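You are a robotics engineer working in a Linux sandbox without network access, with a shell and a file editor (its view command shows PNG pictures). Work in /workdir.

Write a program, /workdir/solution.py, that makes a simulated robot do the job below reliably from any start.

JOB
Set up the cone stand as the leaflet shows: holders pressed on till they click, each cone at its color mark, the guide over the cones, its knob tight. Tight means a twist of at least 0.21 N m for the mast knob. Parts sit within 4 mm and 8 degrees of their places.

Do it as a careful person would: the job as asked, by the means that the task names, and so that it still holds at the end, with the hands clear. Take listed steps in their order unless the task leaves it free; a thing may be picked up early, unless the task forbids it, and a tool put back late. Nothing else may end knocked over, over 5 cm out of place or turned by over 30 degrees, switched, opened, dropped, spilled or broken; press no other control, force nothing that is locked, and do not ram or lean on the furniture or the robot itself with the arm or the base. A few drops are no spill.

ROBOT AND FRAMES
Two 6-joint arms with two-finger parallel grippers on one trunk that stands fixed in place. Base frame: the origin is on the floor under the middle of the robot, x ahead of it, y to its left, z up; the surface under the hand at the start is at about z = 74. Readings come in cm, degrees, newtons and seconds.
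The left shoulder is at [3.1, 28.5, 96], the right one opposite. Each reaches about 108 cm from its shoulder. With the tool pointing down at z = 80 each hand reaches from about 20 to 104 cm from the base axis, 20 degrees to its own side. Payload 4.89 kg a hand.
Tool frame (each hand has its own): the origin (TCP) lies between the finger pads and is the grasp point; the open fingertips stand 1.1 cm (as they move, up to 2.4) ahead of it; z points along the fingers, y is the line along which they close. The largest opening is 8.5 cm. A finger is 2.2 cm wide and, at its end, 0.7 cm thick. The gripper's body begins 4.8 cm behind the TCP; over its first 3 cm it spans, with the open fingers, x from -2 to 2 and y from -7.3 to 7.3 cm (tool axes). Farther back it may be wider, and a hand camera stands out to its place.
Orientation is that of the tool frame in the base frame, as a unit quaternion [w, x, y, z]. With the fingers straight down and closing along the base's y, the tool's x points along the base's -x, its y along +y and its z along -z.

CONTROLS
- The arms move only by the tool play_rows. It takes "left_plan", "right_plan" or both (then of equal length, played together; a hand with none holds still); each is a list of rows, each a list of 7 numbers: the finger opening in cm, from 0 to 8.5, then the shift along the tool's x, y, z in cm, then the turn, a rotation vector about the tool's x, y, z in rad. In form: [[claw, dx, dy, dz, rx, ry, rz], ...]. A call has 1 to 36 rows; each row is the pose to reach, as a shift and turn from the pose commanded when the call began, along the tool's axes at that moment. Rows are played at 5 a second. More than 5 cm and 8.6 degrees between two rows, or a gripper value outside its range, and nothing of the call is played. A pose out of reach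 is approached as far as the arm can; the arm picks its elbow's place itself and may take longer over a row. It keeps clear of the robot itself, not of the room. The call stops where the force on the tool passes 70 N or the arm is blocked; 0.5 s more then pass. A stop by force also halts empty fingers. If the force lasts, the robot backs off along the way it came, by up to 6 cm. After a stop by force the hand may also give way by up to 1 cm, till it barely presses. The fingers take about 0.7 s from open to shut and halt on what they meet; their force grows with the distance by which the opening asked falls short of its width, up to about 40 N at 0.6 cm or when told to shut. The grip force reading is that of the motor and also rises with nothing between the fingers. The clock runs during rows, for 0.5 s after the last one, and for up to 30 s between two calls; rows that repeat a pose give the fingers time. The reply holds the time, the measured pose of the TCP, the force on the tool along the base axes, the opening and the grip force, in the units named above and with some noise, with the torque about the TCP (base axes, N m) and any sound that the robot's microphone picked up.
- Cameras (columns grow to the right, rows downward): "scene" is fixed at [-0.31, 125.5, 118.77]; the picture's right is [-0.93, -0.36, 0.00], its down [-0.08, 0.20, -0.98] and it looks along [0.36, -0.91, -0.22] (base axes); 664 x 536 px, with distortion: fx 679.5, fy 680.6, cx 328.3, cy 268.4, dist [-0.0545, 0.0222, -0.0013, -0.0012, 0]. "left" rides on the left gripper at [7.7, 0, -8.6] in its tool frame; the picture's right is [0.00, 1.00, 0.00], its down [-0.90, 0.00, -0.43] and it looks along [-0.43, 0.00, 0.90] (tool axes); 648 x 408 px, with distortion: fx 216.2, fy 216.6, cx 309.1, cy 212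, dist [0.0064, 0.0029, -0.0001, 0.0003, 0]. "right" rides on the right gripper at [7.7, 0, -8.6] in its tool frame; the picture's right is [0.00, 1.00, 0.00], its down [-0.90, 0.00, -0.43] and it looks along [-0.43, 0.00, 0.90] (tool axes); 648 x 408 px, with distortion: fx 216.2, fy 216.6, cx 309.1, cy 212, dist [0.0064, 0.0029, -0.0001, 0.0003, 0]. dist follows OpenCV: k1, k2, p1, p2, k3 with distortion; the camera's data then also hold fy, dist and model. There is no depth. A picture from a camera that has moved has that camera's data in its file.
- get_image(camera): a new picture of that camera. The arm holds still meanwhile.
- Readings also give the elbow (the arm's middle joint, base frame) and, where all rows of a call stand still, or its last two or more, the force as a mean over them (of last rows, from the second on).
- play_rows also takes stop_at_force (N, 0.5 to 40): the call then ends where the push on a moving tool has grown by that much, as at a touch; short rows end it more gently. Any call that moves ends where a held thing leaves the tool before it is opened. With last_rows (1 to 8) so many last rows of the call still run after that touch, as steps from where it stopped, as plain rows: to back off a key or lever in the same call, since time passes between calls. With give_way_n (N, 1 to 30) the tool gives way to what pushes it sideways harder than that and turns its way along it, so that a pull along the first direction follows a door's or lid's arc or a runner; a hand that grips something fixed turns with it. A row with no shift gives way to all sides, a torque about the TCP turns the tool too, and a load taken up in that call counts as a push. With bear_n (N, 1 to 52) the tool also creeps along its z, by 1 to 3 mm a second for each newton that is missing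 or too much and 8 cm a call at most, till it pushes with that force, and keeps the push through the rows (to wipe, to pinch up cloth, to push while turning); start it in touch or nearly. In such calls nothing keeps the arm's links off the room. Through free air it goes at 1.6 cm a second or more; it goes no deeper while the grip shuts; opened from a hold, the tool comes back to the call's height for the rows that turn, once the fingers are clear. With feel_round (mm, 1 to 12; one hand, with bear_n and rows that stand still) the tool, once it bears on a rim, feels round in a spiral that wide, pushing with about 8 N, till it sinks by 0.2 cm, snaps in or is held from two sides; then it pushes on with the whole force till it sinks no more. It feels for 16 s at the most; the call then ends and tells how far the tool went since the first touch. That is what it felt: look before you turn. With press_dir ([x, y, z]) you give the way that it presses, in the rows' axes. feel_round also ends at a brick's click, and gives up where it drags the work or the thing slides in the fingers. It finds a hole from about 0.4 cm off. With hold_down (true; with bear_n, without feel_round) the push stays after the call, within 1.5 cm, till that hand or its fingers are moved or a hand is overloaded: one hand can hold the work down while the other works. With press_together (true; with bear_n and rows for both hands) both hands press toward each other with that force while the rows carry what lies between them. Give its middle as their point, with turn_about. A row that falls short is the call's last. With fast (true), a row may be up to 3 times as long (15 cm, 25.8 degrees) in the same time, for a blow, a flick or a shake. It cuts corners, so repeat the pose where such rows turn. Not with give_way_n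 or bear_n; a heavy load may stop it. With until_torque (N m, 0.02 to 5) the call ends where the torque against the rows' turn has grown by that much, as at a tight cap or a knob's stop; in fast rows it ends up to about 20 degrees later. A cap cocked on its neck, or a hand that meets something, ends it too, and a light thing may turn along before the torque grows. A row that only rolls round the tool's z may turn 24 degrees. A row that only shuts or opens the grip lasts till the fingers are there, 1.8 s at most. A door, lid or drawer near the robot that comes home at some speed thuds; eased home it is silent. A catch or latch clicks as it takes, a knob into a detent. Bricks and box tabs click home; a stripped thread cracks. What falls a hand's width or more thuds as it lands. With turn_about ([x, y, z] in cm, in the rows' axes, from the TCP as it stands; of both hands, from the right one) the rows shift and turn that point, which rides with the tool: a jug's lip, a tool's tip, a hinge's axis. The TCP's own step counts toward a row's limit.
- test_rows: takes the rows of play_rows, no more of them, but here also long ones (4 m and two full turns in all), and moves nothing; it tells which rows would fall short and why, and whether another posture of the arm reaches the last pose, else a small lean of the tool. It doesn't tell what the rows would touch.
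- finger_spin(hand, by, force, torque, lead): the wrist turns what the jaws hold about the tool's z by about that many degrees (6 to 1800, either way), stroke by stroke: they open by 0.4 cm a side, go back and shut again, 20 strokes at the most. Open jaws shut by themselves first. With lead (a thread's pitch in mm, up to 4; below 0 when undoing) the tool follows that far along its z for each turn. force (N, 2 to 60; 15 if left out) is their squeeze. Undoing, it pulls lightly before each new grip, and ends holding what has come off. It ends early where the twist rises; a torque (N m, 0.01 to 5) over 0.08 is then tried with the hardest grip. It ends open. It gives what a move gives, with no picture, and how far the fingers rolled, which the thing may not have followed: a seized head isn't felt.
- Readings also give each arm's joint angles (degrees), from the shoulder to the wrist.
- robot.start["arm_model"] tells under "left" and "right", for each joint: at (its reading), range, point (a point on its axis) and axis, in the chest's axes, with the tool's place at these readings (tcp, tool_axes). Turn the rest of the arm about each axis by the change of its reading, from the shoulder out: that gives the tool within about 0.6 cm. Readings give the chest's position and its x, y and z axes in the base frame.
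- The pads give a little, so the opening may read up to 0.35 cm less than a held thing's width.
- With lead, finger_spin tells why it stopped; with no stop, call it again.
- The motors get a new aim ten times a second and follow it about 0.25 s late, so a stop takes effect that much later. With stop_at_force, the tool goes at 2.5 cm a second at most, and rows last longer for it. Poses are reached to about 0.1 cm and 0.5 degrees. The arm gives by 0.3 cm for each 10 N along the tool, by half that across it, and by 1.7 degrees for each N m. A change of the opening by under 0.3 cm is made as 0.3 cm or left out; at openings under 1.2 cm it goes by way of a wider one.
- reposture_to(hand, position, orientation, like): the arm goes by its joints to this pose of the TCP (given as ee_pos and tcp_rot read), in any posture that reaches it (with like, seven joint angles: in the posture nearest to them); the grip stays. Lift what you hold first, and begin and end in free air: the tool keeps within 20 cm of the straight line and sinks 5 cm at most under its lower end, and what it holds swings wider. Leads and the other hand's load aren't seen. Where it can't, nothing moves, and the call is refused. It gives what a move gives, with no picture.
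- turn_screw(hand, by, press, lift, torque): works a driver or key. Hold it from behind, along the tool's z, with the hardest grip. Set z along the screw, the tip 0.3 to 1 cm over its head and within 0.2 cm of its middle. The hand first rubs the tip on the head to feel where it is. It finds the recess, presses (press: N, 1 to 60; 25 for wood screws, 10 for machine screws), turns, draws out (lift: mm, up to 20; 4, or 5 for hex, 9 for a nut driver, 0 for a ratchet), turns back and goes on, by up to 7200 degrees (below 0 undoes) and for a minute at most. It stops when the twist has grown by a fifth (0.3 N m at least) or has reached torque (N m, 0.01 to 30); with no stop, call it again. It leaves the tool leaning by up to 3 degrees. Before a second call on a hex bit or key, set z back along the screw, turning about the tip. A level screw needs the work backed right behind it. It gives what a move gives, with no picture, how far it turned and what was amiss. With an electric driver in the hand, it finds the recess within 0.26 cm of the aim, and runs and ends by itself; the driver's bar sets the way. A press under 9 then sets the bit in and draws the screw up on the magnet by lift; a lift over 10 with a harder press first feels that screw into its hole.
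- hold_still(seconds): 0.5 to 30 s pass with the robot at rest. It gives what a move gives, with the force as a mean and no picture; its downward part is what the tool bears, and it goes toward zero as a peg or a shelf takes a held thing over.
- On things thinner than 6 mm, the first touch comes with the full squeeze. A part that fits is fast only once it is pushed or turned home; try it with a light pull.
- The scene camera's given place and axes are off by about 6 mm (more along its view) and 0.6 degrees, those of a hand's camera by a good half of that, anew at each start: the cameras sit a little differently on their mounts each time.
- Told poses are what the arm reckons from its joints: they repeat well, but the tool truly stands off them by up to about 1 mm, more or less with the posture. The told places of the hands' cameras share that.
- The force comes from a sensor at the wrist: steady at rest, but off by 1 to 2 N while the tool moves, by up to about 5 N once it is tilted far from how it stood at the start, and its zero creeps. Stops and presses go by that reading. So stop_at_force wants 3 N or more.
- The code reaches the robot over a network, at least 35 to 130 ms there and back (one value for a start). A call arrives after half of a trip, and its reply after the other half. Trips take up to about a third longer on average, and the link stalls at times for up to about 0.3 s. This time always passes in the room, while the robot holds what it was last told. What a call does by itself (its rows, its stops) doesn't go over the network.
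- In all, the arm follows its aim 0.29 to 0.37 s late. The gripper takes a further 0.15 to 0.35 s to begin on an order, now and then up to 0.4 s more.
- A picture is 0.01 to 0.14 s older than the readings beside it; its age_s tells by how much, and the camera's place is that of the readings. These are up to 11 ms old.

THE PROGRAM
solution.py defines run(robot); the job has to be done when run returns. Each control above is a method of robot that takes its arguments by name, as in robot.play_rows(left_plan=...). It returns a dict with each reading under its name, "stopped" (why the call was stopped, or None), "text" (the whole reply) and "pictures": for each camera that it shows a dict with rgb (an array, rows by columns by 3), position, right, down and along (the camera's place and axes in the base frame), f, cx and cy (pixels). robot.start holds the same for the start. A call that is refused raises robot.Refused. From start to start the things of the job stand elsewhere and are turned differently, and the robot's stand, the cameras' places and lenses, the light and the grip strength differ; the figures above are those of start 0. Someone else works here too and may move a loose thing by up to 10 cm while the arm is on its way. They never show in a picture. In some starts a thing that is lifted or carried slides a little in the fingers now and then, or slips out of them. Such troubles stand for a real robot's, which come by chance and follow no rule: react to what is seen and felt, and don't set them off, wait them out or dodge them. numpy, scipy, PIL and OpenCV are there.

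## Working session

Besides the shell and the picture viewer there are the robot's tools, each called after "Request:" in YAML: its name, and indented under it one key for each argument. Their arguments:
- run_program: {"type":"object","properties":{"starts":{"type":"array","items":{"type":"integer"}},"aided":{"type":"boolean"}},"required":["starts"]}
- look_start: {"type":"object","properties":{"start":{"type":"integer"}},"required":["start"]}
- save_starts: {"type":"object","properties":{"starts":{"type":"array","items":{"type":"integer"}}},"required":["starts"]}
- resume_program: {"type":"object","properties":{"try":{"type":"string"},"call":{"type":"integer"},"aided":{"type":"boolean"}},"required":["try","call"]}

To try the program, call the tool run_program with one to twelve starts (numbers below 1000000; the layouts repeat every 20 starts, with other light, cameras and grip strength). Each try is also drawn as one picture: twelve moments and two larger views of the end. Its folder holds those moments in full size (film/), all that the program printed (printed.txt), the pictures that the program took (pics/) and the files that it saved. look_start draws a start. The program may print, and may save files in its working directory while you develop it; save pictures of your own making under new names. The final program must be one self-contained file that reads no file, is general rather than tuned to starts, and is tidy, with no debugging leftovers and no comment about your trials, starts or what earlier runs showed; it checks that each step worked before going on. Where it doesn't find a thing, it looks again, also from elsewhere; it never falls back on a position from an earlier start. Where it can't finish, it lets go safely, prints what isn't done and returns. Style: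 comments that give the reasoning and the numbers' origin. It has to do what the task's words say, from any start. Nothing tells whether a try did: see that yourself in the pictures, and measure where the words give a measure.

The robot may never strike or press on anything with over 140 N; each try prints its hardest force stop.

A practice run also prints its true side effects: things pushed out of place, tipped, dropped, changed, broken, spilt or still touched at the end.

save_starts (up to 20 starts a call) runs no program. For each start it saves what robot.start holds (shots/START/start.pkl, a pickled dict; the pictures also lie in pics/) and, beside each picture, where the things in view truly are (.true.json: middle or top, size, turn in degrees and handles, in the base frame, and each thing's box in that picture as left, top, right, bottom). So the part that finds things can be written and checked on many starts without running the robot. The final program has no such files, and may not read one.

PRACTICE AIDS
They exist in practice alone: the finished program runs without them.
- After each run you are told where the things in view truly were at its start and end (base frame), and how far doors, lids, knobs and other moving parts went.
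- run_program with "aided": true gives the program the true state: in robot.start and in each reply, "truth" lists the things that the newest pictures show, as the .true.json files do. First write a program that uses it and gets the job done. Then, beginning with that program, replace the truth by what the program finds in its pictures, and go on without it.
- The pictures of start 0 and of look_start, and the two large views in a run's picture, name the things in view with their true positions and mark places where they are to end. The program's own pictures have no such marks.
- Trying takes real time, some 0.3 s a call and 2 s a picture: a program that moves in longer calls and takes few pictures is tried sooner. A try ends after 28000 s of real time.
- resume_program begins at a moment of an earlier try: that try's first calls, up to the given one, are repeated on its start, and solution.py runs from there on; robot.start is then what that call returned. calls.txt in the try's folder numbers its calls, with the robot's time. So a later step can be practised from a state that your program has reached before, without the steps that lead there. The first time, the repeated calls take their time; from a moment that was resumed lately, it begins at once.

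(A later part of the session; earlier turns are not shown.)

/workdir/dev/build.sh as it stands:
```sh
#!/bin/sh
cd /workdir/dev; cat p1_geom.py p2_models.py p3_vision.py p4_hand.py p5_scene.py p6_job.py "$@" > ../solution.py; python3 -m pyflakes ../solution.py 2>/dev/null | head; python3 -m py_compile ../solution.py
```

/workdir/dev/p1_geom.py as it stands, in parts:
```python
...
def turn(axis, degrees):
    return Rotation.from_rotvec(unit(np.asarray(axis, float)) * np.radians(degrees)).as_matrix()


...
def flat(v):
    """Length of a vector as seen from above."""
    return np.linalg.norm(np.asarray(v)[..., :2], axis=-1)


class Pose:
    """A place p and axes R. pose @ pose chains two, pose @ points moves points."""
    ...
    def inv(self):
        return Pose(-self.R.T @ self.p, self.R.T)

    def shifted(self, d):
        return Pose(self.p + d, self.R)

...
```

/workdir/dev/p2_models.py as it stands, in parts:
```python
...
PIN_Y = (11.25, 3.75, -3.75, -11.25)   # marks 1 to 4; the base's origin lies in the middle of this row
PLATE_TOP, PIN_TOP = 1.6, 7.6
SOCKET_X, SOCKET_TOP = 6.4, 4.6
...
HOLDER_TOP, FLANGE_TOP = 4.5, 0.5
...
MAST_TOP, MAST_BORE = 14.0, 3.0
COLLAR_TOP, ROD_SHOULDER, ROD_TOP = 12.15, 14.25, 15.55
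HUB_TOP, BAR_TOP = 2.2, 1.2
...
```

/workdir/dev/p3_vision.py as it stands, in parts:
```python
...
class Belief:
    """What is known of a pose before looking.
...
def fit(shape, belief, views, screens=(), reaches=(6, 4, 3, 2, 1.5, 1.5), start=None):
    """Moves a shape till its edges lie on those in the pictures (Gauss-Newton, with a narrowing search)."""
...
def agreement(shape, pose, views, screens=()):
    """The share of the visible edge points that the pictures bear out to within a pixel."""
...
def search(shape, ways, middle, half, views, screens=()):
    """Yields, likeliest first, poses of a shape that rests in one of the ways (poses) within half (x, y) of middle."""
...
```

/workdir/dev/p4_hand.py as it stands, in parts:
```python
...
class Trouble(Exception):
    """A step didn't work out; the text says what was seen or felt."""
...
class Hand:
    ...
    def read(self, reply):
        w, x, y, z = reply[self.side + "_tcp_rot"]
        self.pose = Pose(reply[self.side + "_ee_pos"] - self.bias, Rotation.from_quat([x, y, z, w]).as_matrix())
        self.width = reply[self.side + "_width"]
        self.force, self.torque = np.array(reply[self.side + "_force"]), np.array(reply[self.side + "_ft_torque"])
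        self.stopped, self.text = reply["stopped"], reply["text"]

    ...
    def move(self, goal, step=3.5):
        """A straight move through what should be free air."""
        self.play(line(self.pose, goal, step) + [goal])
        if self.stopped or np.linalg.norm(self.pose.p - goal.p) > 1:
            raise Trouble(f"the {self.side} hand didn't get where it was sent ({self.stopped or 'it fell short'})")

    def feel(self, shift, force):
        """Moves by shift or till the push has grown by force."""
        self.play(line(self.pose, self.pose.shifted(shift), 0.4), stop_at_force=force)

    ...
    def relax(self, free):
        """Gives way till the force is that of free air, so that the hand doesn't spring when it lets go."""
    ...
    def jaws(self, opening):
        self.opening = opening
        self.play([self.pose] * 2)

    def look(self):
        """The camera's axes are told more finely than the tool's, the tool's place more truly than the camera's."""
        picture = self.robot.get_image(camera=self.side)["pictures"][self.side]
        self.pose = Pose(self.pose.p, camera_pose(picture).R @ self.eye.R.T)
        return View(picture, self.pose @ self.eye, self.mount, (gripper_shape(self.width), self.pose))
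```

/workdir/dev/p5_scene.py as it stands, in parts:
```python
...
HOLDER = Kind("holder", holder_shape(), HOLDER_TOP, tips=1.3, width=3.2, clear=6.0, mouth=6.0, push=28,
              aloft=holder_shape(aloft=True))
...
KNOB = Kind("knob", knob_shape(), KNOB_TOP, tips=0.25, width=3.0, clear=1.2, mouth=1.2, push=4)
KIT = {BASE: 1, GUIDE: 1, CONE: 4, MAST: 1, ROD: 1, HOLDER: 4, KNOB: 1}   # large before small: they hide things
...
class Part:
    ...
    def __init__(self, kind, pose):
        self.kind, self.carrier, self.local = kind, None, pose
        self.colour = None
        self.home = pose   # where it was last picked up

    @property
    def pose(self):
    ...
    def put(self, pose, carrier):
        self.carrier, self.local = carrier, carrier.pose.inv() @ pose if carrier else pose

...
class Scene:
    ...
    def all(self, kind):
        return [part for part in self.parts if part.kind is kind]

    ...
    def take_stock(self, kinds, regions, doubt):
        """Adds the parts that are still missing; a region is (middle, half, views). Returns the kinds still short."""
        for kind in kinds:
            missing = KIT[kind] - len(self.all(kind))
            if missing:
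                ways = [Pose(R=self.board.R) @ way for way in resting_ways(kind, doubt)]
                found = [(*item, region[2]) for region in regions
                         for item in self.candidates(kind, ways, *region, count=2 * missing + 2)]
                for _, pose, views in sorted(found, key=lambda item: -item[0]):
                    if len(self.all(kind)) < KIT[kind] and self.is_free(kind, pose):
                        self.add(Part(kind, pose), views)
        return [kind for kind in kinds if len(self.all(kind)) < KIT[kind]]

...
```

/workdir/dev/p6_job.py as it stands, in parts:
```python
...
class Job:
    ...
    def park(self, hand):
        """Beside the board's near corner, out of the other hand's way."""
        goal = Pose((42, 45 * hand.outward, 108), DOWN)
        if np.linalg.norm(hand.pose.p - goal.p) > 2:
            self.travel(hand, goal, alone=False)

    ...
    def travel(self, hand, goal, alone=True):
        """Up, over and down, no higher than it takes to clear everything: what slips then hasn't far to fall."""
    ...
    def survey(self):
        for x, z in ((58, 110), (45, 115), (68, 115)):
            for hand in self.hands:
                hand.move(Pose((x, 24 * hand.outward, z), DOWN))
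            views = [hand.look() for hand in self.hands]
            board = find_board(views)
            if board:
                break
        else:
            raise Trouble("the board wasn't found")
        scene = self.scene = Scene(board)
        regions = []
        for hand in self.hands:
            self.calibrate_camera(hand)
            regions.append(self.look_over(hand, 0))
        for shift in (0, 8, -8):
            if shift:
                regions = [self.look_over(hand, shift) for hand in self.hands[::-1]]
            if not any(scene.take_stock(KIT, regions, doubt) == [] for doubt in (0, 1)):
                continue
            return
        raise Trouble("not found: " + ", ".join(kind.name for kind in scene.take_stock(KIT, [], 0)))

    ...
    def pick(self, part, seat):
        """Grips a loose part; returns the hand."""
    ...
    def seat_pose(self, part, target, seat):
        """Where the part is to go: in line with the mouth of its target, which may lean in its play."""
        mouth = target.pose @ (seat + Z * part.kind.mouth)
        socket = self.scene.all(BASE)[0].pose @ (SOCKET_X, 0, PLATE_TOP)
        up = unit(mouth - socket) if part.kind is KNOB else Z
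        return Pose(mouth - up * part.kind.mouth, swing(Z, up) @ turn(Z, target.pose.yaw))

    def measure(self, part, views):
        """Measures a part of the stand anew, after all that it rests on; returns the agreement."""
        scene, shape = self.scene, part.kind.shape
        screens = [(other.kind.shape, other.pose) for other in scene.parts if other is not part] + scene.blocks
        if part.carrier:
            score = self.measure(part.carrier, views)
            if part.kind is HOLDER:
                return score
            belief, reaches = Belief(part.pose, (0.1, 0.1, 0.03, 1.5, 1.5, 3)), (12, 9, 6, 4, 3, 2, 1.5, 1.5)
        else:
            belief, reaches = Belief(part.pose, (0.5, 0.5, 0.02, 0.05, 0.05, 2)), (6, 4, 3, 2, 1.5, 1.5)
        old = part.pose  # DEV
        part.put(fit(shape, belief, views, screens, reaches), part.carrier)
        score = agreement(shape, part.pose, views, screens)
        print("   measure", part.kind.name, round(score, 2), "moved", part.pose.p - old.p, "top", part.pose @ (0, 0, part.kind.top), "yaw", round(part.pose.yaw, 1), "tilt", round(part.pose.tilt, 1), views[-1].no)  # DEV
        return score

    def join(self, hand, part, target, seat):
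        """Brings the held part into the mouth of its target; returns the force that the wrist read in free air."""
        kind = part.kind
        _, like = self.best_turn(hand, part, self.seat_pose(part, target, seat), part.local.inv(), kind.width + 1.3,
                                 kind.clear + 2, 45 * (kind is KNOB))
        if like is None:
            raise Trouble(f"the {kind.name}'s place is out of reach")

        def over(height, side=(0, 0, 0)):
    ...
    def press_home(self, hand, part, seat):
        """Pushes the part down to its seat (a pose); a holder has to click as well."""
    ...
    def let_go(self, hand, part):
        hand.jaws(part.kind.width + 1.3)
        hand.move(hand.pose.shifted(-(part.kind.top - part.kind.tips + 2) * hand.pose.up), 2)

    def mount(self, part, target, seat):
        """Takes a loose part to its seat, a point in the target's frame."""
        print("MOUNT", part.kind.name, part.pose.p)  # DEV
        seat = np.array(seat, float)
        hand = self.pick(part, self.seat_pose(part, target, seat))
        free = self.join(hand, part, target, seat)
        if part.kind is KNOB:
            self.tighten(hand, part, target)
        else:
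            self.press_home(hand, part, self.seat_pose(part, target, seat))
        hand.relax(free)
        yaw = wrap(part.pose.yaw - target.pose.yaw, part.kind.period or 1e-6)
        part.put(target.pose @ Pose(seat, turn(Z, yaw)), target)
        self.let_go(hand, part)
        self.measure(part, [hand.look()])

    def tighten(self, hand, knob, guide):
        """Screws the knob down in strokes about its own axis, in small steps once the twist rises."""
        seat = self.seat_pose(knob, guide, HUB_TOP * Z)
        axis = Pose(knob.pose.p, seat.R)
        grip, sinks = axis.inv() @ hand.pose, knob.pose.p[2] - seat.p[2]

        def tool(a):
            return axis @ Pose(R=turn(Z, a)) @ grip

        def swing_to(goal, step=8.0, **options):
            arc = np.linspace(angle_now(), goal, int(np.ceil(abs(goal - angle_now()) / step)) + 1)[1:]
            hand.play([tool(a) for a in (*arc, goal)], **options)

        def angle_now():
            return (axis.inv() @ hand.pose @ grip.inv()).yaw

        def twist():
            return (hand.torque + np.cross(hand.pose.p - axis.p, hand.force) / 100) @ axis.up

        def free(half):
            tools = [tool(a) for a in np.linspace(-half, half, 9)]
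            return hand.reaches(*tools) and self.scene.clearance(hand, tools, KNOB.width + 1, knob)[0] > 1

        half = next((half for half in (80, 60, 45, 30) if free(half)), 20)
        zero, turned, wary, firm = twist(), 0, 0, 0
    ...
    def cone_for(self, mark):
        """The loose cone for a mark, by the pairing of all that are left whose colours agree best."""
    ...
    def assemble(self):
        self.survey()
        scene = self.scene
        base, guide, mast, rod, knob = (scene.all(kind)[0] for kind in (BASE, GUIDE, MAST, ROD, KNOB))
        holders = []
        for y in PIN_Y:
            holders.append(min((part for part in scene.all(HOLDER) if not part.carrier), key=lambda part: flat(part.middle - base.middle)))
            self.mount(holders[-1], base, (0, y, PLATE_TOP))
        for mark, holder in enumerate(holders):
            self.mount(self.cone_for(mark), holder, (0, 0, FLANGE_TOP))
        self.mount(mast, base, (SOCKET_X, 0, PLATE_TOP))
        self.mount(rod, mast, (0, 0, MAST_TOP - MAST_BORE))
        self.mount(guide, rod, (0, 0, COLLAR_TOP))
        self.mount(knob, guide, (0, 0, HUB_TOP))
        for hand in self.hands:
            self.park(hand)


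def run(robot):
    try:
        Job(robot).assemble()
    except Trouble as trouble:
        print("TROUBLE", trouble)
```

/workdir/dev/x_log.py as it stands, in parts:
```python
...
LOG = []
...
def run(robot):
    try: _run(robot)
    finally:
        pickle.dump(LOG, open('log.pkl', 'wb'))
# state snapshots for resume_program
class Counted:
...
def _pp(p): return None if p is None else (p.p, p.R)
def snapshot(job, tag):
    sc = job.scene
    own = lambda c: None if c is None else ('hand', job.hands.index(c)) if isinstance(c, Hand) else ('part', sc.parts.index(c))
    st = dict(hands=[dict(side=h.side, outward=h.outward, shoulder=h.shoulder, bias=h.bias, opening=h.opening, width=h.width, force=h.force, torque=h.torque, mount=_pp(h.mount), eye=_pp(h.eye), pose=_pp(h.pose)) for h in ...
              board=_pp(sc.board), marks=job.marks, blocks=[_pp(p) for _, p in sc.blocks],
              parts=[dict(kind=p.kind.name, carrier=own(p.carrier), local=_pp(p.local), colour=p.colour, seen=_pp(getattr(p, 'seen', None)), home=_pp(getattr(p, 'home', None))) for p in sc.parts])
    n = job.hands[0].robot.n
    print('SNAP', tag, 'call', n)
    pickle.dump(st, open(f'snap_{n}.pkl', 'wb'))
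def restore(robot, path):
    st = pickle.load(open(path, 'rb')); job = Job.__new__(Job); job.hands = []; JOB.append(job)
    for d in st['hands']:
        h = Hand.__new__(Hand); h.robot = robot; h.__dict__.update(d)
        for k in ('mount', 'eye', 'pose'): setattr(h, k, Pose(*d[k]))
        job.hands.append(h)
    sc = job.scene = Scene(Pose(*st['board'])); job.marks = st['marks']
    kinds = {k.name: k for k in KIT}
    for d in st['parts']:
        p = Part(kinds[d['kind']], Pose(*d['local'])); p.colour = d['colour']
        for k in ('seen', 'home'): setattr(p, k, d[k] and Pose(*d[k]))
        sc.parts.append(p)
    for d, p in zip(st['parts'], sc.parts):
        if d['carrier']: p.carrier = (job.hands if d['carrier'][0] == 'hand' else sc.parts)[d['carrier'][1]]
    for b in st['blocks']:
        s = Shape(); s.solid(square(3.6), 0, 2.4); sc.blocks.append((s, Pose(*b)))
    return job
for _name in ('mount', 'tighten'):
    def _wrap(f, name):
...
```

```bash
cd /workdir/dev && python3 - <<'EOF'
s=open('p5_scene.py').read()
s=s.replace('''        self.home = pose   # where it was last picked up
''','''        self.home = pose   # where it was last picked up
        self.seat = None   # once it is mounted: its place on its carrier, without the play
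''')
open('p5_scene.py','w').write(s)
s=open('p6_job.py').read()
a=s.index("    def measure(self"); b=s.index("    def join(self")
s=s[:a]+'''    def measure(self, part, views):
        """Measures a part of the stand anew, after all that it rests on; returns the agreement."""
        scene, shape = self.scene, part.kind.shape
        screens = [(other.kind.shape, other.pose) for other in scene.parts if other is not part] + scene.blocks
        if part.carrier:
            score = self.measure(part.carrier, views)
            if part.kind is HOLDER:
                return score
            belief = Belief(part.carrier.pose @ part.seat, (0.1, 0.1, 0.03, 1.5, 1.5, 3))
        else:
            belief = Belief(part.pose, (0.5, 0.5, 0.02, 0.05, 0.05, 2))
        pose = fit(shape, belief, views, screens, (9, 6, 4, 3, 2, 1.5, 1.5), part.pose)
        score = agreement(shape, pose, views, screens)
        if score < 0.55:   # it may have swung further in its play than the fit reaches
            ways = [Pose(R=belief.pose.R @ turn(Z, a)) for a in (range(-9, 10, 3) if part.kind.period else (0,))]
            other = fit(shape, belief, views, screens, start=next(search(shape, ways, belief.pose.p, (1, 1), views, screens)))
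            print("   second try", part.kind.name, round(score, 2), round(agreement(shape, other, views, screens), 2))  # DEV
            score, pose = max((score, pose), (agreement(shape, other, views, screens), other), key=lambda item: item[0])
        print("   measure", part.kind.name, round(score, 2), "moved", pose.p - part.pose.p, "top", pose @ (0, 0, part.kind.top), "yaw", round(pose.yaw, 1), "tilt", round(pose.tilt, 1), views[-1].no)  # DEV
        if score > 0.3:
            part.put(pose, part.carrier)
        return score

'''+s[b:]
a=s.index("    def mount(self"); b=s.index("    def tighten(self")
s=s[:a]+'''    def mount(self, part, target, seat):
        """Takes a loose part to its seat, a point in the target's frame."""
        print("MOUNT", part.kind.name, part.pose.p)  # DEV
        seat = np.array(seat, float)
        hand = self.pick(part, self.seat_pose(part, target, seat))
        free = self.join(hand, part, target, seat)
        if part.kind is KNOB:
            self.tighten(hand, part, target)
        else:
            self.press_home(hand, part, self.seat_pose(part, target, seat))
        hand.relax(free)
        part.seat = Pose(seat, turn(Z, 90 * round((part.pose.yaw - target.pose.yaw) / 90)))
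        part.put(target.pose @ part.seat, target)
        self.let_go(hand, part)
        self.measure(part, [hand.look()])

    def recover(self, part):
        """Frees the hands after a step went wrong."""
        scene = self.scene
        for hand in self.hands:
            if part.carrier is hand and abs(hand.width - part.kind.width) > 0.6:
                part.put(Pose((*part.pose.p[:2], scene.board.p[2]), turn(Z, part.pose.yaw)), None)
                hand.jaws(8.5)
                hand.look()  # DEV
            if part.carrier is hand:
                tool = part.home @ part.local.inv()
                hand.move(hand.pose.shifted(Z * 4))
                self.travel(hand, tool.shifted(Z * 4))
                hand.feel(-Z * 4.3, 5)
                part.put(part.pose, None)
                self.let_go(hand, part)
            elif hand.pose.p[2] < scene.board.p[2] + 19:
                hand.jaws(max(hand.opening, min(hand.width + 1.3, 8.5)))
                hand.move(hand.pose.shifted(-6 * hand.pose.up))

    def step(self, choose, target, seat):
        for attempt in range(4):
            part = choose()
            try:
                self.mount(part, target, seat)
                return part
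            except Trouble as trouble:
                print(f"TROUBLE While fitting the {part.kind.name}: {trouble}.")
                self.recover(part)
        raise Trouble(f"the {part.kind.name} couldn't be fitted")

'''+s[b:]
a=s.index("        holders = []\n"); b=s.index("        for hand in self.hands:\n            self.park(hand)\n\n\ndef run")
s=s[:a]+'''        holders = [self.step(lambda: min((part for part in scene.all(HOLDER) if not part.carrier), key=lambda part: flat(part.middle - base.middle)),
                             base, (0, y, PLATE_TOP)) for y in PIN_Y]
        for mark, holder in enumerate(holders):
            self.step(lambda: self.cone_for(mark), holder, (0, 0, FLANGE_TOP))
        self.step(lambda: mast, base, (SOCKET_X, 0, PLATE_TOP))
        self.step(lambda: rod, mast, (0, 0, MAST_TOP - MAST_BORE))
        self.step(lambda: guide, rod, (0, 0, COLLAR_TOP))
        self.step(lambda: knob, guide, (0, 0, HUB_TOP))
'''+s[b:]
s=s.replace('''        Job(robot).assemble()
''','''        Job(robot).assemble()
        print("DONE")
''')
s=s.replace('''            if not any(scene.take_stock(KIT, regions, doubt) == [] for doubt in (0, 1)):
                continue
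            return
''','''            if not any(scene.take_stock(KIT, regions, doubt) == [] for doubt in (0, 1)):
                continue
            return
''')
open('p6_job.py','w').write(s)
s=open('p5_scene.py').read()
s=s.replace('''                for _, pose, views in sorted(found, key=lambda item: -item[0]):
''','''                for _, pose, views in sorted(found, key=lambda item: -item[0]):
                    print("   stock", kind.name, doubt, round(_, 2), pose.p, round(pose.yaw), round(pose.tilt))  # DEV
''')
open('p5_scene.py','w').write(s)
s=open('x_log.py').read()
s=s.replace("seen=_pp(getattr(p, 'seen', None))","seat=_pp(p.seat)").replace("for k in ('seen', 'home'): setattr(p, k, d[k] and Pose(*d[k]))","for k in ('seat', 'home'): setattr(p, k, d.get(k) and Pose(*d[k]))")
s=s.replace("for _name in ('mount', 'tighten'):","for _name in ('mount', 'recover'):")
s=s.replace('''    finally:
        pickle.dump(LOG''','''    finally:
        print(SUMMARY())
        pickle.dump(LOG''')
s+='''
_print = print; LINES = []
def print(*a, **k):
    t = ' '.join(str(x) for x in a); LINES.append(t); _print(t, flush=True)
def SUMMARY():
    key = [l[:150] for l in LINES if not l.startswith(('  ', 'SNAP', 'MOUNT', 'left [', 'right ['))]
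    return ' ' * 2500 + '\\nSUMMARY pecks ' + ''.join(l.split()[1] + ' ' for l in LINES if l.startswith('   peck')) + '\\n' + '\\n'.join(key[-12:])
'''
open('x_log.py','w').write(s)
EOF
./build.sh x_log.py
```

```text
(no output)
```

Request:
run_program:
  starts: [1,2,3,4,6,7]
  aided: true

```text
start 1: the program ran to its end; ended at 726 s after 430 calls; force stops 0; side effects: none; picture: runs/021_start1/film.png
truly, at the start (base frame, cm): cone stand base middle [62.9, 1.8, 78.7], turned -90.0 degrees; thread cone middle [60.2, 36.8, 80.6], turned 167.0 degrees; thread cone middle [41.6, 25.7, 80.6], turned 29.0 degrees; thread cone middle [62.2, 24.1, 80.6], turned 98.0 degrees; thread cone middle [47.8, 38.5, 80.6], turned 151.0 degrees; lower mast middle [66.7, -20.2, 81.9], turned -90.0 degrees; mast rod middle [66.6, -28.2, 82.7], turned -90.0 degrees; thread guide middle [47.3, 2.0, 77.0], turned -90.0 degrees; cone holder middle [42.0, -26.4, 77.1], turned -31.0 degrees; cone holder middle [41.4, -35.0, 77.1], turned -106.0 degrees; cone holder middle [54.1, -29.0, 77.1], turned -93.0 degrees; cone holder middle [61.9, -41.1, 76.9], turned -57.0 degrees; mast knob middle [41.9, -19.7, 75.8], turned -33.0 degrees; cone stand leaflet middle [87.7, 7.7, 87.3], turned -101.0 degrees; cone stand board middle [56.3, 1.9, 75.6], turned -90.0 degrees
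truly, at the end (base frame, cm): cone stand base middle [62.9, 1.8, 78.7], turned -90.0 degrees; thread cone middle [61.2, 13.1, 82.7], turned 167.0 degrees; thread cone middle [61.1, 5.5, 82.7], turned 13.0 degrees; thread cone middle [61.1, -1.9, 82.7], turned 127.0 degrees; thread cone middle [61.1, -9.4, 82.7], turned 166.0 degrees; lower mast middle [67.3, 1.8, 83.5], turned -90.0 degrees; mast rod middle [66.9, 1.8, 95.3], turned -90.0 degrees; thread guide middle [63.8, 1.9, 100.7], turned -92.0 degrees; cone holder middle [61.1, 5.6, 78.7], turned -34.0 degrees; cone holder middle [61.1, -1.9, 78.7], turned -107.0 degrees; cone holder middle [61.2, 13.1, 78.7], turned -93.0 degrees; cone holder middle [61.0, -9.4, 78.7], turned -60.0 degrees
                                                                                                                                                                                                                                                                                                                                                                                                                                                                                                                                                                                                                                                                                                                                                                                                                                                                                                                                                                                                                                                                                                                                                                                                                                                                                                                                                                                                                                                                                                                                                                                                                                                                                                     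                                                                                                                                                                                                                                                                                                                                                                                                                                                                                                                                                                                                                                                                                                                                                                                                                                                  
SUMMARY pecks 0 0 0 0 0 0 0 0 0 0 0 0 
DONE

start 2: the program ran to its end; ended at 560 s after 356 calls; force stops 0; side effects: none; picture: runs/021_start2/film.png
truly, at the start (base frame, cm): cone stand base middle [72.9, 13.0, 78.7], turned -89.0 degrees; thread cone middle [72.2, 43.7, 80.6], turned -43.0 degrees; thread cone middle [58.7, 33.1, 80.6], turned -48.0 degrees; thread cone middle [70.2, 34.6, 80.6], turned 17.0 degrees; thread cone middle [59.9, 51.8, 80.6], turned -132.0 degrees; lower mast middle [77.2, -8.9, 81.9], turned -89.0 degrees; mast rod middle [77.3, -16.9, 82.7], turned -89.0 degrees; thread guide middle [57.4, 12.7, 77.0], turned -89.0 degrees; cone holder middle [57.7, -19.5, 77.1], turned -154.0 degrees; cone holder middle [52.6, -28.7, 77.1], turned -128.0 degrees; cone holder middle [68.7, -11.7, 77.1], turned 49.0 degrees; cone holder middle [71.2, -25.0, 77.1], turned -154.0 degrees; mast knob middle [58.8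, -8.2, 75.8], turned -177.0 degrees; cone stand board middle [66.4, 12.9, 75.6], turned -89.0 degrees
truly, at the end (base frame, cm): cone stand base middle [72.9, 13.0, 78.7], turned -89.0 degrees; thread cone middle [70.9, 24.1, 82.7], turned -43.0 degrees; thread cone middle [71.1, 16.7, 82.7], turned -78.0 degrees; thread cone middle [71.1, 9.2, 82.7], turned 31.0 degrees; thread cone middle [71.3, 1.7, 82.7], turned -117.0 degrees; lower mast middle [77.4, 13.1, 83.5], turned -89.0 degrees; mast rod middle [77.3, -17.0, 82.7], turned -89.0 degrees; thread guide middle [57.4, 12.7, 77.0], turned -89.0 degrees; cone holder middle [71.0, 16.7, 78.7], turned -147.0 degrees; cone holder middle [71.3, 1.7, 78.7], turned -128.0 degrees; cone holder middle [70.9, 24.2, 78.7], turned 49.0 degrees; cone holder middle [71.1, 9.2, 78.8], turned -154.0 degrees; mast knob middle [58.8, -8.2, 75.8], turned -177.0 degrees; cone stand leaflet middle [100.3, 3.8, 87.3], turned -89.0 degrees; cone stand board middle [66.4, 12.9, 75.6], turned -89.0 degrees
                                                                                                                                                                                                                                                                                                                                                                                                                                                                                                                                                                                                                                                                                                                                                                                                                                                                                                                                                                                                                                                                                                                                                                                                                                                                                                                                                                                        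                                                                                                                                                                                                                                                                                                                                                                                                                                                                                                                                                                                                                                                                                                                    
SUMMARY pecks 0 0 0 0 0 0 0 0 0 
TROUBLE While fitting the cone: the left hand didn't get where it was sent (stopped in row 4 (left hand): the held thing left the tool; the commanded 
TROUBLE While fitting the rod: no free way for the right hand.
TROUBLE While fitting the rod: no free way for the right hand.
TROUBLE While fitting the rod: no free way for the right hand.
TROUBLE While fitting the rod: no free way for the right hand.
TROUBLE the rod couldn't be fitted

start 3: the program ran to its end; ended at 714 s after 432 calls; force stops 0; side effects: none; picture: runs/021_start3/film.png
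truly, at the start (base frame, cm): cone stand base middle [67.8, -2.4, 78.7], turned -90.0 degrees; thread cone middle [65.2, 37.8, 80.6], turned -118.0 degrees; thread cone middle [48.3, 20.9, 80.6], turned -25.0 degrees; thread cone middle [66.1, 22.6, 80.6], turned -7.0 degrees; thread cone middle [53.7, 34.1, 80.6], turned 58.0 degrees; lower mast middle [71.9, -24.4, 81.9], turned -90.0 degrees; mast rod middle [72.0, -32.4, 82.7], turned -90.0 degrees; thread guide middle [52.3, -2.5, 77.0], turned -90.0 degrees; cone holder middle [45.5, -27.7, 77.1], turned -64.0 degrees; cone holder middle [46.1, -42.7, 77.1], turned 74.0 degrees; cone holder middle [59.7, -27.3, 77.1], turned 14.0 degrees; cone holder middle [58.3, -40.4, 77.1], turned 14.0 degrees; mast knob middle [47.3, -19.1, 75.8], turned -160.0 degrees; cone stand board middle [61.3, -2.5, 75.6], turned -90.0 degrees
truly, at the end (base frame, cm): cone stand base middle [67.8, -2.4, 78.7], turned -90.0 degrees; thread cone middle [65.9, 8.8, 82.7], turned -118.0 degrees; thread cone middle [66.0, 1.4, 82.7], turned -55.0 degrees; thread cone middle [66.1, -6.3, 82.7], turned -22.0 degrees; thread cone middle [66.1, -13.7, 82.7], turned 28.0 degrees; lower mast middle [72.3, -2.4, 83.5], turned -90.0 degrees; mast rod middle [71.9, -2.4, 95.3], turned -90.0 degrees; thread guide middle [68.7, -2.4, 100.7], turned -90.0 degrees; cone holder middle [66.0, 1.3, 78.7], turned -65.0 degrees; cone holder middle [66.1, -13.7, 78.7], turned 74.0 degrees; cone holder middle [65.9, 8.8, 78.7], turned 14.0 degrees; cone holder middle [66.0, -6.1, 78.7], turned 13.0 degrees; mast knob middle [71.5, -2.4, 102.8], turned -174.0 degrees
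                                                                                                                                                                                                                                                                                                                                                                                                                                                                                                                                                                                                                                                                                                                                                                                                                                                                                                                                                                                                                                                                                                                                                                                                                                                                                                                                                                                                                                                                                                                                                                                                                                                                                                                                                                                                                                                                                                                                                                                                                                                                                                                                                                                                                                                                                                                                                                                                                                                                                                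                                                       
SUMMARY pecks 0 0 0 0 0 0 0 0 0 0 0 0 
DONE

start 4: the program ran to its end; ended at 721 s after 425 calls; force stops 0; side effects: none; picture: runs/021_start4/film.png
truly, at the start (base frame, cm): cone stand base middle [57.7, 10.3, 78.7], turned -90.0 degrees; thread cone middle [55.8, 51.4, 80.6], turned 18.0 degrees; thread cone middle [45.7, 29.7, 80.6], turned -100.0 degrees; thread cone middle [55.1, 32.6, 80.6], turned -152.0 degrees; thread cone middle [42.1, 41.0, 80.6], turned -151.0 degrees; lower mast middle [61.8, -11.7, 81.9], turned -90.0 degrees; mast rod middle [61.9, -19.7, 82.7], turned -90.0 degrees; thread guide middle [42.2, 10.2, 77.0], turned -90.0 degrees; cone holder middle [36.2, -18.3, 77.1], turned -63.0 degrees; cone holder middle [35.8, -26.3, 77.1], turned -41.0 degrees; cone holder middle [52.9, -9.9, 77.1], turned -41.0 degrees; cone holder middle [54.7, -24.7, 77.1], turned 8.0 degrees; mast knob middle [35.6, -7.2, 75.8], turned 54.0 degrees; cone stand leaflet middle [84.4, 15.3, 87.3], turned -95.0 degrees; cone stand board middle [51.2, 10.2, 75.6], turned -90.0 degrees
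truly, at the end (base frame, cm): cone stand base middle [57.8, 10.3, 78.7], turned -90.0 degrees; thread cone middle [55.9, 21.5, 82.7], turned 18.0 degrees; thread cone middle [56.0, 14.1, 82.7], turned -130.0 degrees; thread cone middle [55.9, 6.6, 82.7], turned -137.0 degrees; thread cone middle [56.0, -0.9, 82.7], turned -166.0 degrees; lower mast middle [62.2, 10.3, 83.5], turned -90.0 degrees; mast rod middle [61.8, 10.4, 95.3], turned -90.0 degrees; thread guide middle [58.7, 10.4, 100.7], turned -91.0 degrees; cone holder middle [56.0, 14.0, 78.7], turned -64.0 degrees; cone holder middle [56.0, -1.0, 78.7], turned -38.0 degrees; cone holder middle [55.9, 21.6, 78.7], turned -38.0 degrees; cone holder middle [56.0, 6.6, 78.7], turned 8.0 degrees; mast knob middle [61.5, 10.4, 102.8], turned 39.0 degrees
                                                                                                                                                                                                                                                                                                                                                                                                                                                                                                                                                                                                                                                                                                                                                                                                                                                                                                                                                                                                                                                                                                                                                                                                                                                                                                                                                                                                                                                                                                                                                                                                                                      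                                                                                                                                                                                                                                                                                                                                                                                                                                                                                                                                                                                                                                                                                                                                                                                                                                                                                                                 
SUMMARY pecks 0 0 0 0 0 0 0 0 0 0 0 0 
DONE

start 6: the program ran to its end; ended at 655 s after 428 calls; force stops 0; side effects: none; picture: runs/021_start6/film.png
truly, at the start (base frame, cm): cone stand base middle [78.1, -4.0, 78.7], turned -90.0 degrees; thread cone middle [75.4, 34.6, 80.6], turned 147.0 degrees; thread cone middle [56.8, 14.9, 80.6], turned -26.0 degrees; thread cone middle [78.9, 15.9, 80.6], turned -177.0 degrees; thread cone middle [66.4, 34.9, 80.6], turned 158.0 degrees; lower mast middle [82.0, -26.0, 81.9], turned -90.0 degrees; mast rod middle [82.0, -34.0, 82.7], turned -90.0 degrees; thread guide middle [62.5, -4.0, 77.0], turned -90.0 degrees; cone holder middle [65.0, -30.6, 77.1], turned 4.0 degrees; cone holder middle [63.7, -47.4, 76.8], turned 168.0 degrees; cone holder middle [74.0, -31.0, 77.1], turned 86.0 degrees; cone holder middle [74.2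, -45.2, 77.1], turned 97.0 degrees; mast knob middle [67.8, -22.8, 75.8], turned -53.0 degrees; cone stand board middle [71.5, -4.0, 75.6], turned -90.0 degrees
truly, at the end (base frame, cm): cone stand base middle [78.1, -4.0, 78.7], turned -90.0 degrees; thread cone middle [76.3, 7.2, 82.7], turned 146.0 degrees; thread cone middle [76.3, -0.3, 82.7], turned -57.0 degrees; thread cone middle [76.3, -7.8, 82.7], turned 153.0 degrees; thread cone middle [76.3, -15.2, 82.7], turned 128.0 degrees; lower mast middle [82.6, -4.0, 83.5], turned -90.0 degrees; mast rod middle [82.7, -4.0, 95.3], turned -90.0 degrees; thread guide middle [62.0, -4.6, 76.0], turned -107.0 degrees; cone holder middle [76.2, -0.2, 78.7], turned 2.0 degrees; cone holder middle [76.2, -15.2, 78.7], turned 167.0 degrees; cone holder middle [76.2, 7.3, 78.7], turned 86.0 degrees; cone holder middle [76.3, -7.7, 78.7], turned 98.0 degrees; mast knob middle [67.6, -22.8, 75.8], turned -53.0 degrees; cone stand board middle [71.5, -4.0, 75.6], turned -90.0 degrees; cone stand leaflet middle [103.4, -11.7, 87.3], turned -82.0 degrees
                                                                                                                                                                                                                                                                                                                                                                                                                                                                                                                                                                                                                                                                                                                                                                                                                                                                                                                                                                                                                                                                                                                                                                                                                                                                                                                             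                                                                                                                                                                                                                                                                                                                                                                                                                                                                                                                                                                                                                                                                                                                                                                                                                                                                                                                                     
SUMMARY pecks 0 0 0 0 0 0 0 0 0 0 0 
TROUBLE While fitting the knob: the guide isn't where it was.
TROUBLE While fitting the knob: the guide isn't where it was.
TROUBLE While fitting the knob: the guide isn't where it was.
TROUBLE While fitting the knob: the guide isn't where it was.
TROUBLE the knob couldn't be fitted

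start 7: the program ran to its end; ended at 510 s after 281 calls; force stops 0; side effects: none; picture: runs/021_start7/film.png
truly, at the start (base frame, cm): cone stand base middle [78.5, 11.3, 78.7], turned -90.0 degrees; thread cone middle [75.9, 43.7, 80.6], turned -14.0 degrees; thread cone middle [67.5, 35.4, 80.6], turned -101.0 degrees; thread cone middle [78.0, 34.0, 80.6], turned -36.0 degrees; thread cone middle [67.5, 50.1, 80.6], turned 101.0 degrees; lower mast middle [82.4, -10.7, 81.9], turned -90.0 degrees; mast rod middle [82.3, -18.7, 82.7], turned -90.0 degrees; thread guide middle [63.0, 11.4, 77.0], turned -90.0 degrees; cone holder middle [68.6, -13.4, 77.1], turned 72.0 degrees; cone holder middle [66.5, -31.8, 76.9], turned -18.0 degrees; cone holder middle [76.7, -9.5, 77.1], turned -121.0 degrees; cone holder middle [76.6, -26.5, 77.1], turned 11.0 degrees; mast knob middle [57.0, -6.1, 75.8], turned 71.0 degrees; cone stand board middle [72.0, 11.3, 75.6], turned -90.0 degrees
truly, at the end (base frame, cm): cone stand base middle [78.6, 11.3, 78.7], turned -90.0 degrees; thread cone middle [76.9, 22.5, 82.7], turned -14.0 degrees; thread cone middle [76.9, 15.1, 82.7], turned -116.0 degrees; thread cone middle [76.8, 7.6, 82.7], turned -6.0 degrees; thread cone middle [63.4, 42.4, 77.1], turned 156.0 degrees; lower mast middle [82.4, -10.7, 81.9], turned -90.0 degrees; mast rod middle [82.4, -18.7, 82.7], turned -90.0 degrees; thread guide middle [63.0, 11.4, 77.0], turned -90.0 degrees; cone holder middle [76.8, 15.0, 78.7], turned 72.0 degrees; cone holder middle [76.7, 0.1, 78.7], turned -21.0 degrees; cone holder middle [76.8, 22.5, 78.7], turned -119.0 degrees; cone holder middle [76.7, 7.5, 78.7], turned 6.0 degrees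; mast knob middle [57.0, -6.1, 75.8], turned 71.0 degrees; cone stand board middle [72.0, 11.3, 75.6], turned -90.0 degrees
                                                                                                                                                                                                                                                                                                                                                                                                                                                                                                                                                                                                                                                                                                                                                                                                                                                                                                                                                                                                                                                                                                                                                                                                                                                                                                                                                                                                                                                                                                                                                                                                                                                                                                                                                                                                                                                                                                                                                                                                                                                               
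SUMMARY pecks 0 0 0 0 0 0 0 
TROUBLE While fitting the cone: the left hand didn't get where it was sent (stopped in row 5 (left hand): the held thing left the tool; the commanded 
The cone isn't where it was; looking for it.
TROUBLE While fitting the cone: the cone wasn't found.
The cone isn't where it was; looking for it.
TROUBLE While fitting the cone: the cone wasn't found.
The cone isn't where it was; looking for it.
TROUBLE While fitting the cone: the cone wasn't found.
TROUBLE the cone couldn't be fitted
```

```bash
cd /workdir/dev && python3 - <<'EOF'
s=open('x_log.py').read()
s=s.replace("LINES.append(t); _print(t, flush=True)","LINES.append(t); open('dev.txt', 'a').write(t + '\\n')")
s=s.replace("return ' ' * 2500 + '\\nSUMMARY pecks '","return 'pecks '").replace("        print(SUMMARY())","        _print(SUMMARY())")
open('x_log.py','w').write(s)
EOF
cd ../runs; grep -h -A1 "^   grip" 021_start*/printed.txt | grep "^   grip" | awk 'NR%2==0' | cut -c1-140 | awk '{print}' | head -80; grep -n -B12 -A12 "TROUBLE While fitting the cone" 021_start2/printed.txt | cut -c1-200
```

```text
   grip 0.78 pad [-0.128  0.005  0.197] foot [-0.033  0.005  0.196] rot [-0.01   2.262 -0.019] w 3.24 24
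   grip 0.79 pad [-0.148  0.009  0.161] foot [-0.036 -0.002  0.159] rot [ 0.24   2.68  -0.102] w 3.16 30
   grip 0.79 pad [-0.128 -0.     0.165] foot [-0.042  0.004  0.163] rot [-0.097  2.056  0.022] w 3.12 36
   grip 0.71 pad [-0.064  0.003  0.112] foot [-0.05  -0.016  0.112] rot [ 0.431  0.322 -0.003] w 3.24 42
   grip 0.88 pad [-0.036  0.027  0.049] foot [-0.039 -0.008  0.049] rot [ 0.227 -0.02   0.007] w 4.32 48
   grip 0.82 pad [-0.027  0.019  0.035] foot [-0.026 -0.009  0.035] rot [0.187 0.005 0.006] w 4.28 54
   grip 0.83 pad [-0.004  0.015  0.004] foot [-0.017  0.032  0.003] rot [-0.11  -0.084  0.006] w 4.28 60
   grip 0.86 pad [ 0.013  0.022 -0.007] foot [ 0.003 -0.017 -0.007] rot [ 0.255 -0.065  0.015] w 4.24 66
   grip 0.81 pad [-0.165 -0.     0.184] foot [-0.055 -0.014  0.184] rot [ 0.067  0.534 -0.026] w 1.79 72
   grip 0.69 pad [-0.185 -0.008  0.142] foot [0.443 0.005 0.125] rot [-0.055  2.658 -0.04 ] w 1.2 80
   grip 0.81 pad [ 0.011  0.02  -0.005] foot [ 0.01   0.02  -0.005] rot [-0.036 -0.026 -0.233] w 2.79 88
   grip 0.73 pad [-0.122 -0.007  0.176] foot [-0.131 -0.005  0.175] rot [-0.059 -0.351 -0.004] w 2.89 96
   grip 0.67 pad [-0.105  0.008  0.137] foot [-0.024  0.015  0.136] rot [-0.167  1.928  0.003] w 3.24 24
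   grip 0.75 pad [-0.125  0.02   0.248] foot [-0.041  0.018  0.247] rot [ 0.036  2.002 -0.079] w 3.16 30
   grip 0.78 pad [-0.113 -0.003  0.225] foot [-0.031 -0.008  0.224] rot [ 0.123  1.958 -0.014] w 3.2 36
   grip 0.82 pad [-0.098 -0.004  0.197] foot [-0.024 -0.005  0.196] rot [0.025 1.779 0.007] w 3.24 42
   grip 0.87 pad [-0.023  0.014  0.021] foot [-0.023 -0.015  0.021] rot [ 0.186 -0.001  0.004] w 4.28 48
   grip 0.86 pad [-0.049  0.008  0.063] foot [-0.04  -0.006  0.063] rot [ 0.092  0.054 -0.002] w 4.32 54
   grip 0.8 pad [-0.035  0.004  0.04 ] foot [-0.045  0.024  0.04 ] rot [-0.133 -0.068  0.003] w 4.32 65
   grip 0.87 pad [-0.013  0.008  0.035] foot [-0.007  0.026  0.035] rot [-0.114  0.035 -0.001] w 4.32 71
   grip 0.72 pad [-0.157 -0.001  0.225] foot [ 0.555 -0.015  0.076] rot [0.079 3.532 0.039] w 1.79 77
   grip 0.82 pad [-0.121  0.014  0.201] foot [-0.034  0.005  0.199] rot [ 0.205  2.083 -0.108] w 3.24 24
   grip 0.81 pad [-0.132  0.015  0.183] foot [-0.058  0.01   0.182] rot [ 0.099  1.764 -0.065] w 3.17 30
   grip 0.74 pad [-0.118  0.01   0.195] foot [-0.037  0.008  0.193] rot [ 0.051  1.937 -0.046] w 3.24 36
   grip 0.77 pad [-0.138  0.009  0.188] foot [-0.068  0.008  0.187] rot [ 0.02   1.669 -0.031] w 3.13 42
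   grip 0.88 pad [ 0.004  0.022 -0.012] foot [-0.004  0.015 -0.012] rot [ 0.046 -0.051  0.008] w 4.28 48
   grip 0.81 pad [-0.042  0.006  0.046] foot [-0.02   0.064  0.045] rot [-0.379  0.148  0.008] w 4.32 54
   grip 0.81 pad [ 0.006  0.02  -0.034] foot [-0.003  0.064 -0.034] rot [-0.288 -0.057  0.003] w 4.28 60
   grip 0.85 pad [-0.038  0.026  0.016] foot [-0.021 -0.032  0.016] rot [ 0.38   0.111 -0.022] w 4.32 66
   grip 0.79 pad [-0.156  0.007  0.268] foot [0.48  0.001 0.253] rot [0.037 3.09  0.229] w 1.8 72
   grip 0.81 pad [-0.265  0.005  0.222] foot [-0.16   0.029  0.221] rot [-0.105  0.442 -0.068] w 1.19 80
   grip 0.8 pad [-0.008  0.005  0.039] foot [-0.002  0.005  0.039] rot [-0.007  0.226 -0.236] w 2.81 88
   grip 0.82 pad [-0.03   0.002  0.066] foot [0.018 0.002 0.066] rot [-0.025  2.029  0.001] w 2.99 96
   grip 0.66 pad [-0.109  0.006  0.184] foot [-0.028  0.003  0.183] rot [ 0.084  1.924 -0.035] w 3.16 24
   grip 0.69 pad [-0.144 -0.004  0.177] foot [-0.066 -0.002  0.175] rot [-0.039  1.845  0.02 ] w 3.19 30
   grip 0.72 pad [-0.082 -0.006  0.152] foot [-0.006 -0.005  0.151] rot [-0.027  1.816  0.023] w 3.19 36
   grip 0.65 pad [-0.028 -0.006  0.008] foot [ 0.001 -0.006  0.008] rot [0.018 0.708 0.006] w 3.16 42
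   grip 0.88 pad [-0.004  0.013  0.009] foot [-0.014  0.034  0.009] rot [-0.135 -0.063  0.002] w 4.32 48
   grip 0.87 pad [-0.038  0.     0.01 ] foot [-0.033  0.009  0.01 ] rot [-0.059  0.031  0.   ] w 4.23 54
   grip 0.81 pad [-0.035  0.006  0.039] foot [-0.025  0.017  0.039] rot [-0.073  0.066 -0.003] w 4.29 60
   grip 0.84 pad [-0.016 -0.01   0.006] foot [-0.03   0.043  0.006] rot [-0.347 -0.086 -0.003] w 4.23 66
   grip 0.72 pad [-0.151  0.002  0.226] foot [0.474 0.014 0.204] rot [-0.055  3.038  0.156] w 1.8 72
   grip 0.8 pad [-0.197  0.006  0.319] foot [0.315 0.026 0.31 ] rot [-0.091  2.163 -0.421] w 1.19 80
   grip 0.76 pad [0.004 0.006 0.008] foot [0.006 0.007 0.008] rot [-0.058  0.067 -0.266] w 2.81 88
   grip 0.86 pad [0.007 0.008 0.021] foot [0.041 0.008 0.02 ] rot [-0.003  1.477 -0.011] w 2.99 96
   grip 0.76 pad [-0.115  0.008  0.197] foot [-0.032  0.01   0.196] rot [-0.027  1.999 -0.025] w 3.24 24
   grip 0.8 pad [-0.139  0.015  0.212] foot [-0.052  0.018  0.21 ] rot [-0.074  2.078 -0.04 ] w 3.13 30
   grip 0.77 pad [-0.137  0.01   0.21 ] foot [-0.052  0.01   0.209] rot [-0.011  2.041 -0.034] w 3.2 36
   grip 0.74 pad [-0.061 -0.005  0.14 ] foot [0.003 0.009 0.138] rot [-0.325  1.525  0.072] w 3.24 42
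   grip 0.87 pad [-0.006  0.029  0.005] foot [-0.015  0.036  0.005] rot [-0.044 -0.059  0.009] w 4.21 48
   grip 0.83 pad [-0.009  0.032 -0.002] foot [-0.029 -0.017 -0.003] rot [ 0.318 -0.129  0.038] w 4.28 54
   grip 0.84 pad [ 0.007  0.036 -0.051] foot [-0.024  0.017 -0.051] rot [ 0.126 -0.201  0.05 ] w 4.21 60
   grip 0.9 pad [-0.021  0.033  0.036] foot [-0.018  0.046  0.036] rot [-0.072  0.019  0.077] w 4.28 66
   grip 0.74 pad [-0.099  0.015  0.201] foot [0.495 0.017 0.189] rot [-0.01   2.884 -0.014] w 1.8 72
   grip 0.75 pad [-0.057  0.004 -0.029] foot [ 0.009  0.007 -0.041] rot [-0.088  0.284 -0.416] w 1.19 80
   grip 0.83 pad [0.02  0.014 0.015] foot [0.023 0.014 0.015] rot [0.012 0.091 0.023] w 2.81 88
   grip 0.83 pad [-0.071  0.     0.064] foot [-0.029  0.001  0.055] rot [-0.029  1.809  0.038] w 2.99 96
   grip 0.87 pad [-0.046  0.003  0.041] foot [0.    0.005 0.032] rot [-0.042  2.005  0.049] w 2.99 103
   grip 0.85 pad [-0.068  0.008  0.062] foot [-0.018  0.006  0.052] rot [ 0.048  2.167 -0.083] w 2.99 110
   grip 0.86 pad [-0.089  0.007  0.094] foot [-0.048  0.007  0.086] rot [ 0.     1.753 -0.013] w 2.99 117
   grip 0.76 pad [-0.064 -0.     0.146] foot [0.013 0.001 0.13 ] rot [-0.031  1.887  0.043] w 3.2 24
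   grip 0.76 pad [-0.105  0.011  0.138] foot [-0.024  0.007  0.137] rot [ 0.087  1.937 -0.055] w 3.08 30
   grip 0.79 pad [-0.111  0.022  0.236] foot [-0.022  0.028  0.234] rot [-0.133  2.134 -0.056] w 3.16 36
   grip 0.74 pad [-0.09   0.022  0.181] foot [-0.037  0.023  0.18 ] rot [-0.024  1.263 -0.045] w 3.24 42
   grip 0.88 pad [-0.003 -0.003 -0.   ] foot [-0.035 -0.002 -0.   ] rot [-0.007 -0.208 -0.005] w 4.32 48
   grip 0.76 pad [-0.008 -0.008 -0.006] foot [-0.029 -0.003 -0.006] rot [-0.033 -0.136 -0.008] w 4.24 54
   grip 0.81 pad [-0.034 -0.004  0.044] foot [-0.024 -0.015  0.044] rot [0.074 0.067 0.002] w 4.12 60
93-   grip 0.86 pad [-0.049  0.008  0.063] foot [-0.04  -0.006  0.063] rot [ 0.092  0.054 -0.002] w 4.32 54
94-   measure base 0.8 moved [ 0.028  0.033 -0.002] top [71.143 12.957 82.495] yaw 0.7 tilt 0.0 54
95-   peck 0 sunk 1.01 off [0.033 0.017] [ 0.2 -0.6 -0.6] None
96-   press 8 left [0.029 0.015 0.065] [-0.1 -1.1  5.7] False
97-   measure base 0.78 moved [-0.017  0.001 -0.008] top [71.125 12.959 82.487] yaw 0.7 tilt 0.1 55
98-   measure cone 0.88 moved [0.026 0.05  0.014] top [71.132 16.761 88.398] yaw 0.7 tilt 0.1 55
99-SNAP mount cone call 197
100-MOUNT cone [70.162 34.531 74.951]
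101-   track cone 0.93 [70.191 34.559 74.955] 0.5 0.1 56
102-   plan cone left 0.15 heading 1 lean 0
103-   track cone 0.89 [70.202 34.58  74.966] 0.5 0.0 56
104-   track cone 0.85 [70.21  34.558 74.965] 0.5 0.0 58
105:TROUBLE While fitting the cone: the left hand didn't get where it was sent (stopped in row 4 (left hand): the held thing left the tool; the commanded pose is now the measured one).
106-SNAP recover cone call 209
107-SNAP mount cone call 211
108-MOUNT cone [70.174 34.598 74.934]
109-   track cone 0.92 [70.148 34.534 74.938] 0.6 0.0 61
110-   plan cone left 0.15 heading 1 lean 0
111-   track cone 0.89 [70.146 34.572 74.967] 0.6 0.0 61
112-   track cone 0.85 [70.165 34.571 74.966] 0.6 0.0 63
113-   grip 0.8 pad [-0.007  0.003  0.009] foot [-0.01   0.015  0.009] rot [-0.081 -0.024  0.003] w 4.32 65
114-   grip 0.8 pad [-0.035  0.004  0.04 ] foot [-0.045  0.024  0.04 ] rot [-0.133 -0.068  0.003] w 4.32 65
115-   measure base 0.8 moved [0.005 0.005 0.005] top [71.13  12.963 82.492] yaw 0.7 tilt 0.0 65
116-   peck 0 sunk 0.96 off [-0.052  0.039] [ 0.3 -1.3 -1.1] None
117-   press 8 left [0.05  0.08  0.063] [-0.4 -1.   6.8] False
--
169-SNAP recover rod call 332
170-SNAP mount rod call 337
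171-MOUNT rod [ 77.318 -16.997  75.105]
172-   track rod 0.82 [ 77.369 -17.004  75.103] 0.8 0.2 94
173-   plan rod right 1.32 heading 1 lean 20
174-   track rod 0.82 [ 77.376 -17.002  74.933] -0.0 0.1 94
175-   track rod 0.79 [ 77.261 -16.985  74.935] 0.5 0.1 96
176-TROUBLE While fitting the rod: no free way for the right hand.
177-SNAP recover rod call 351
178-TROUBLE the rod couldn't be fitted
179-                                                                                                                                                                                                    
180-SUMMARY pecks 0 0 0 0 0 0 0 0 0 
181:TROUBLE While fitting the cone: the left hand didn't get where it was sent (stopped in row 4 (left hand): the held thing left the tool; the commanded 
182-TROUBLE While fitting the rod: no free way for the right hand.
183-TROUBLE While fitting the rod: no free way for the right hand.
184-TROUBLE While fitting the rod: no free way for the right hand.
185-TROUBLE While fitting the rod: no free way for the right hand.
186-TROUBLE the rod couldn't be fitted
```

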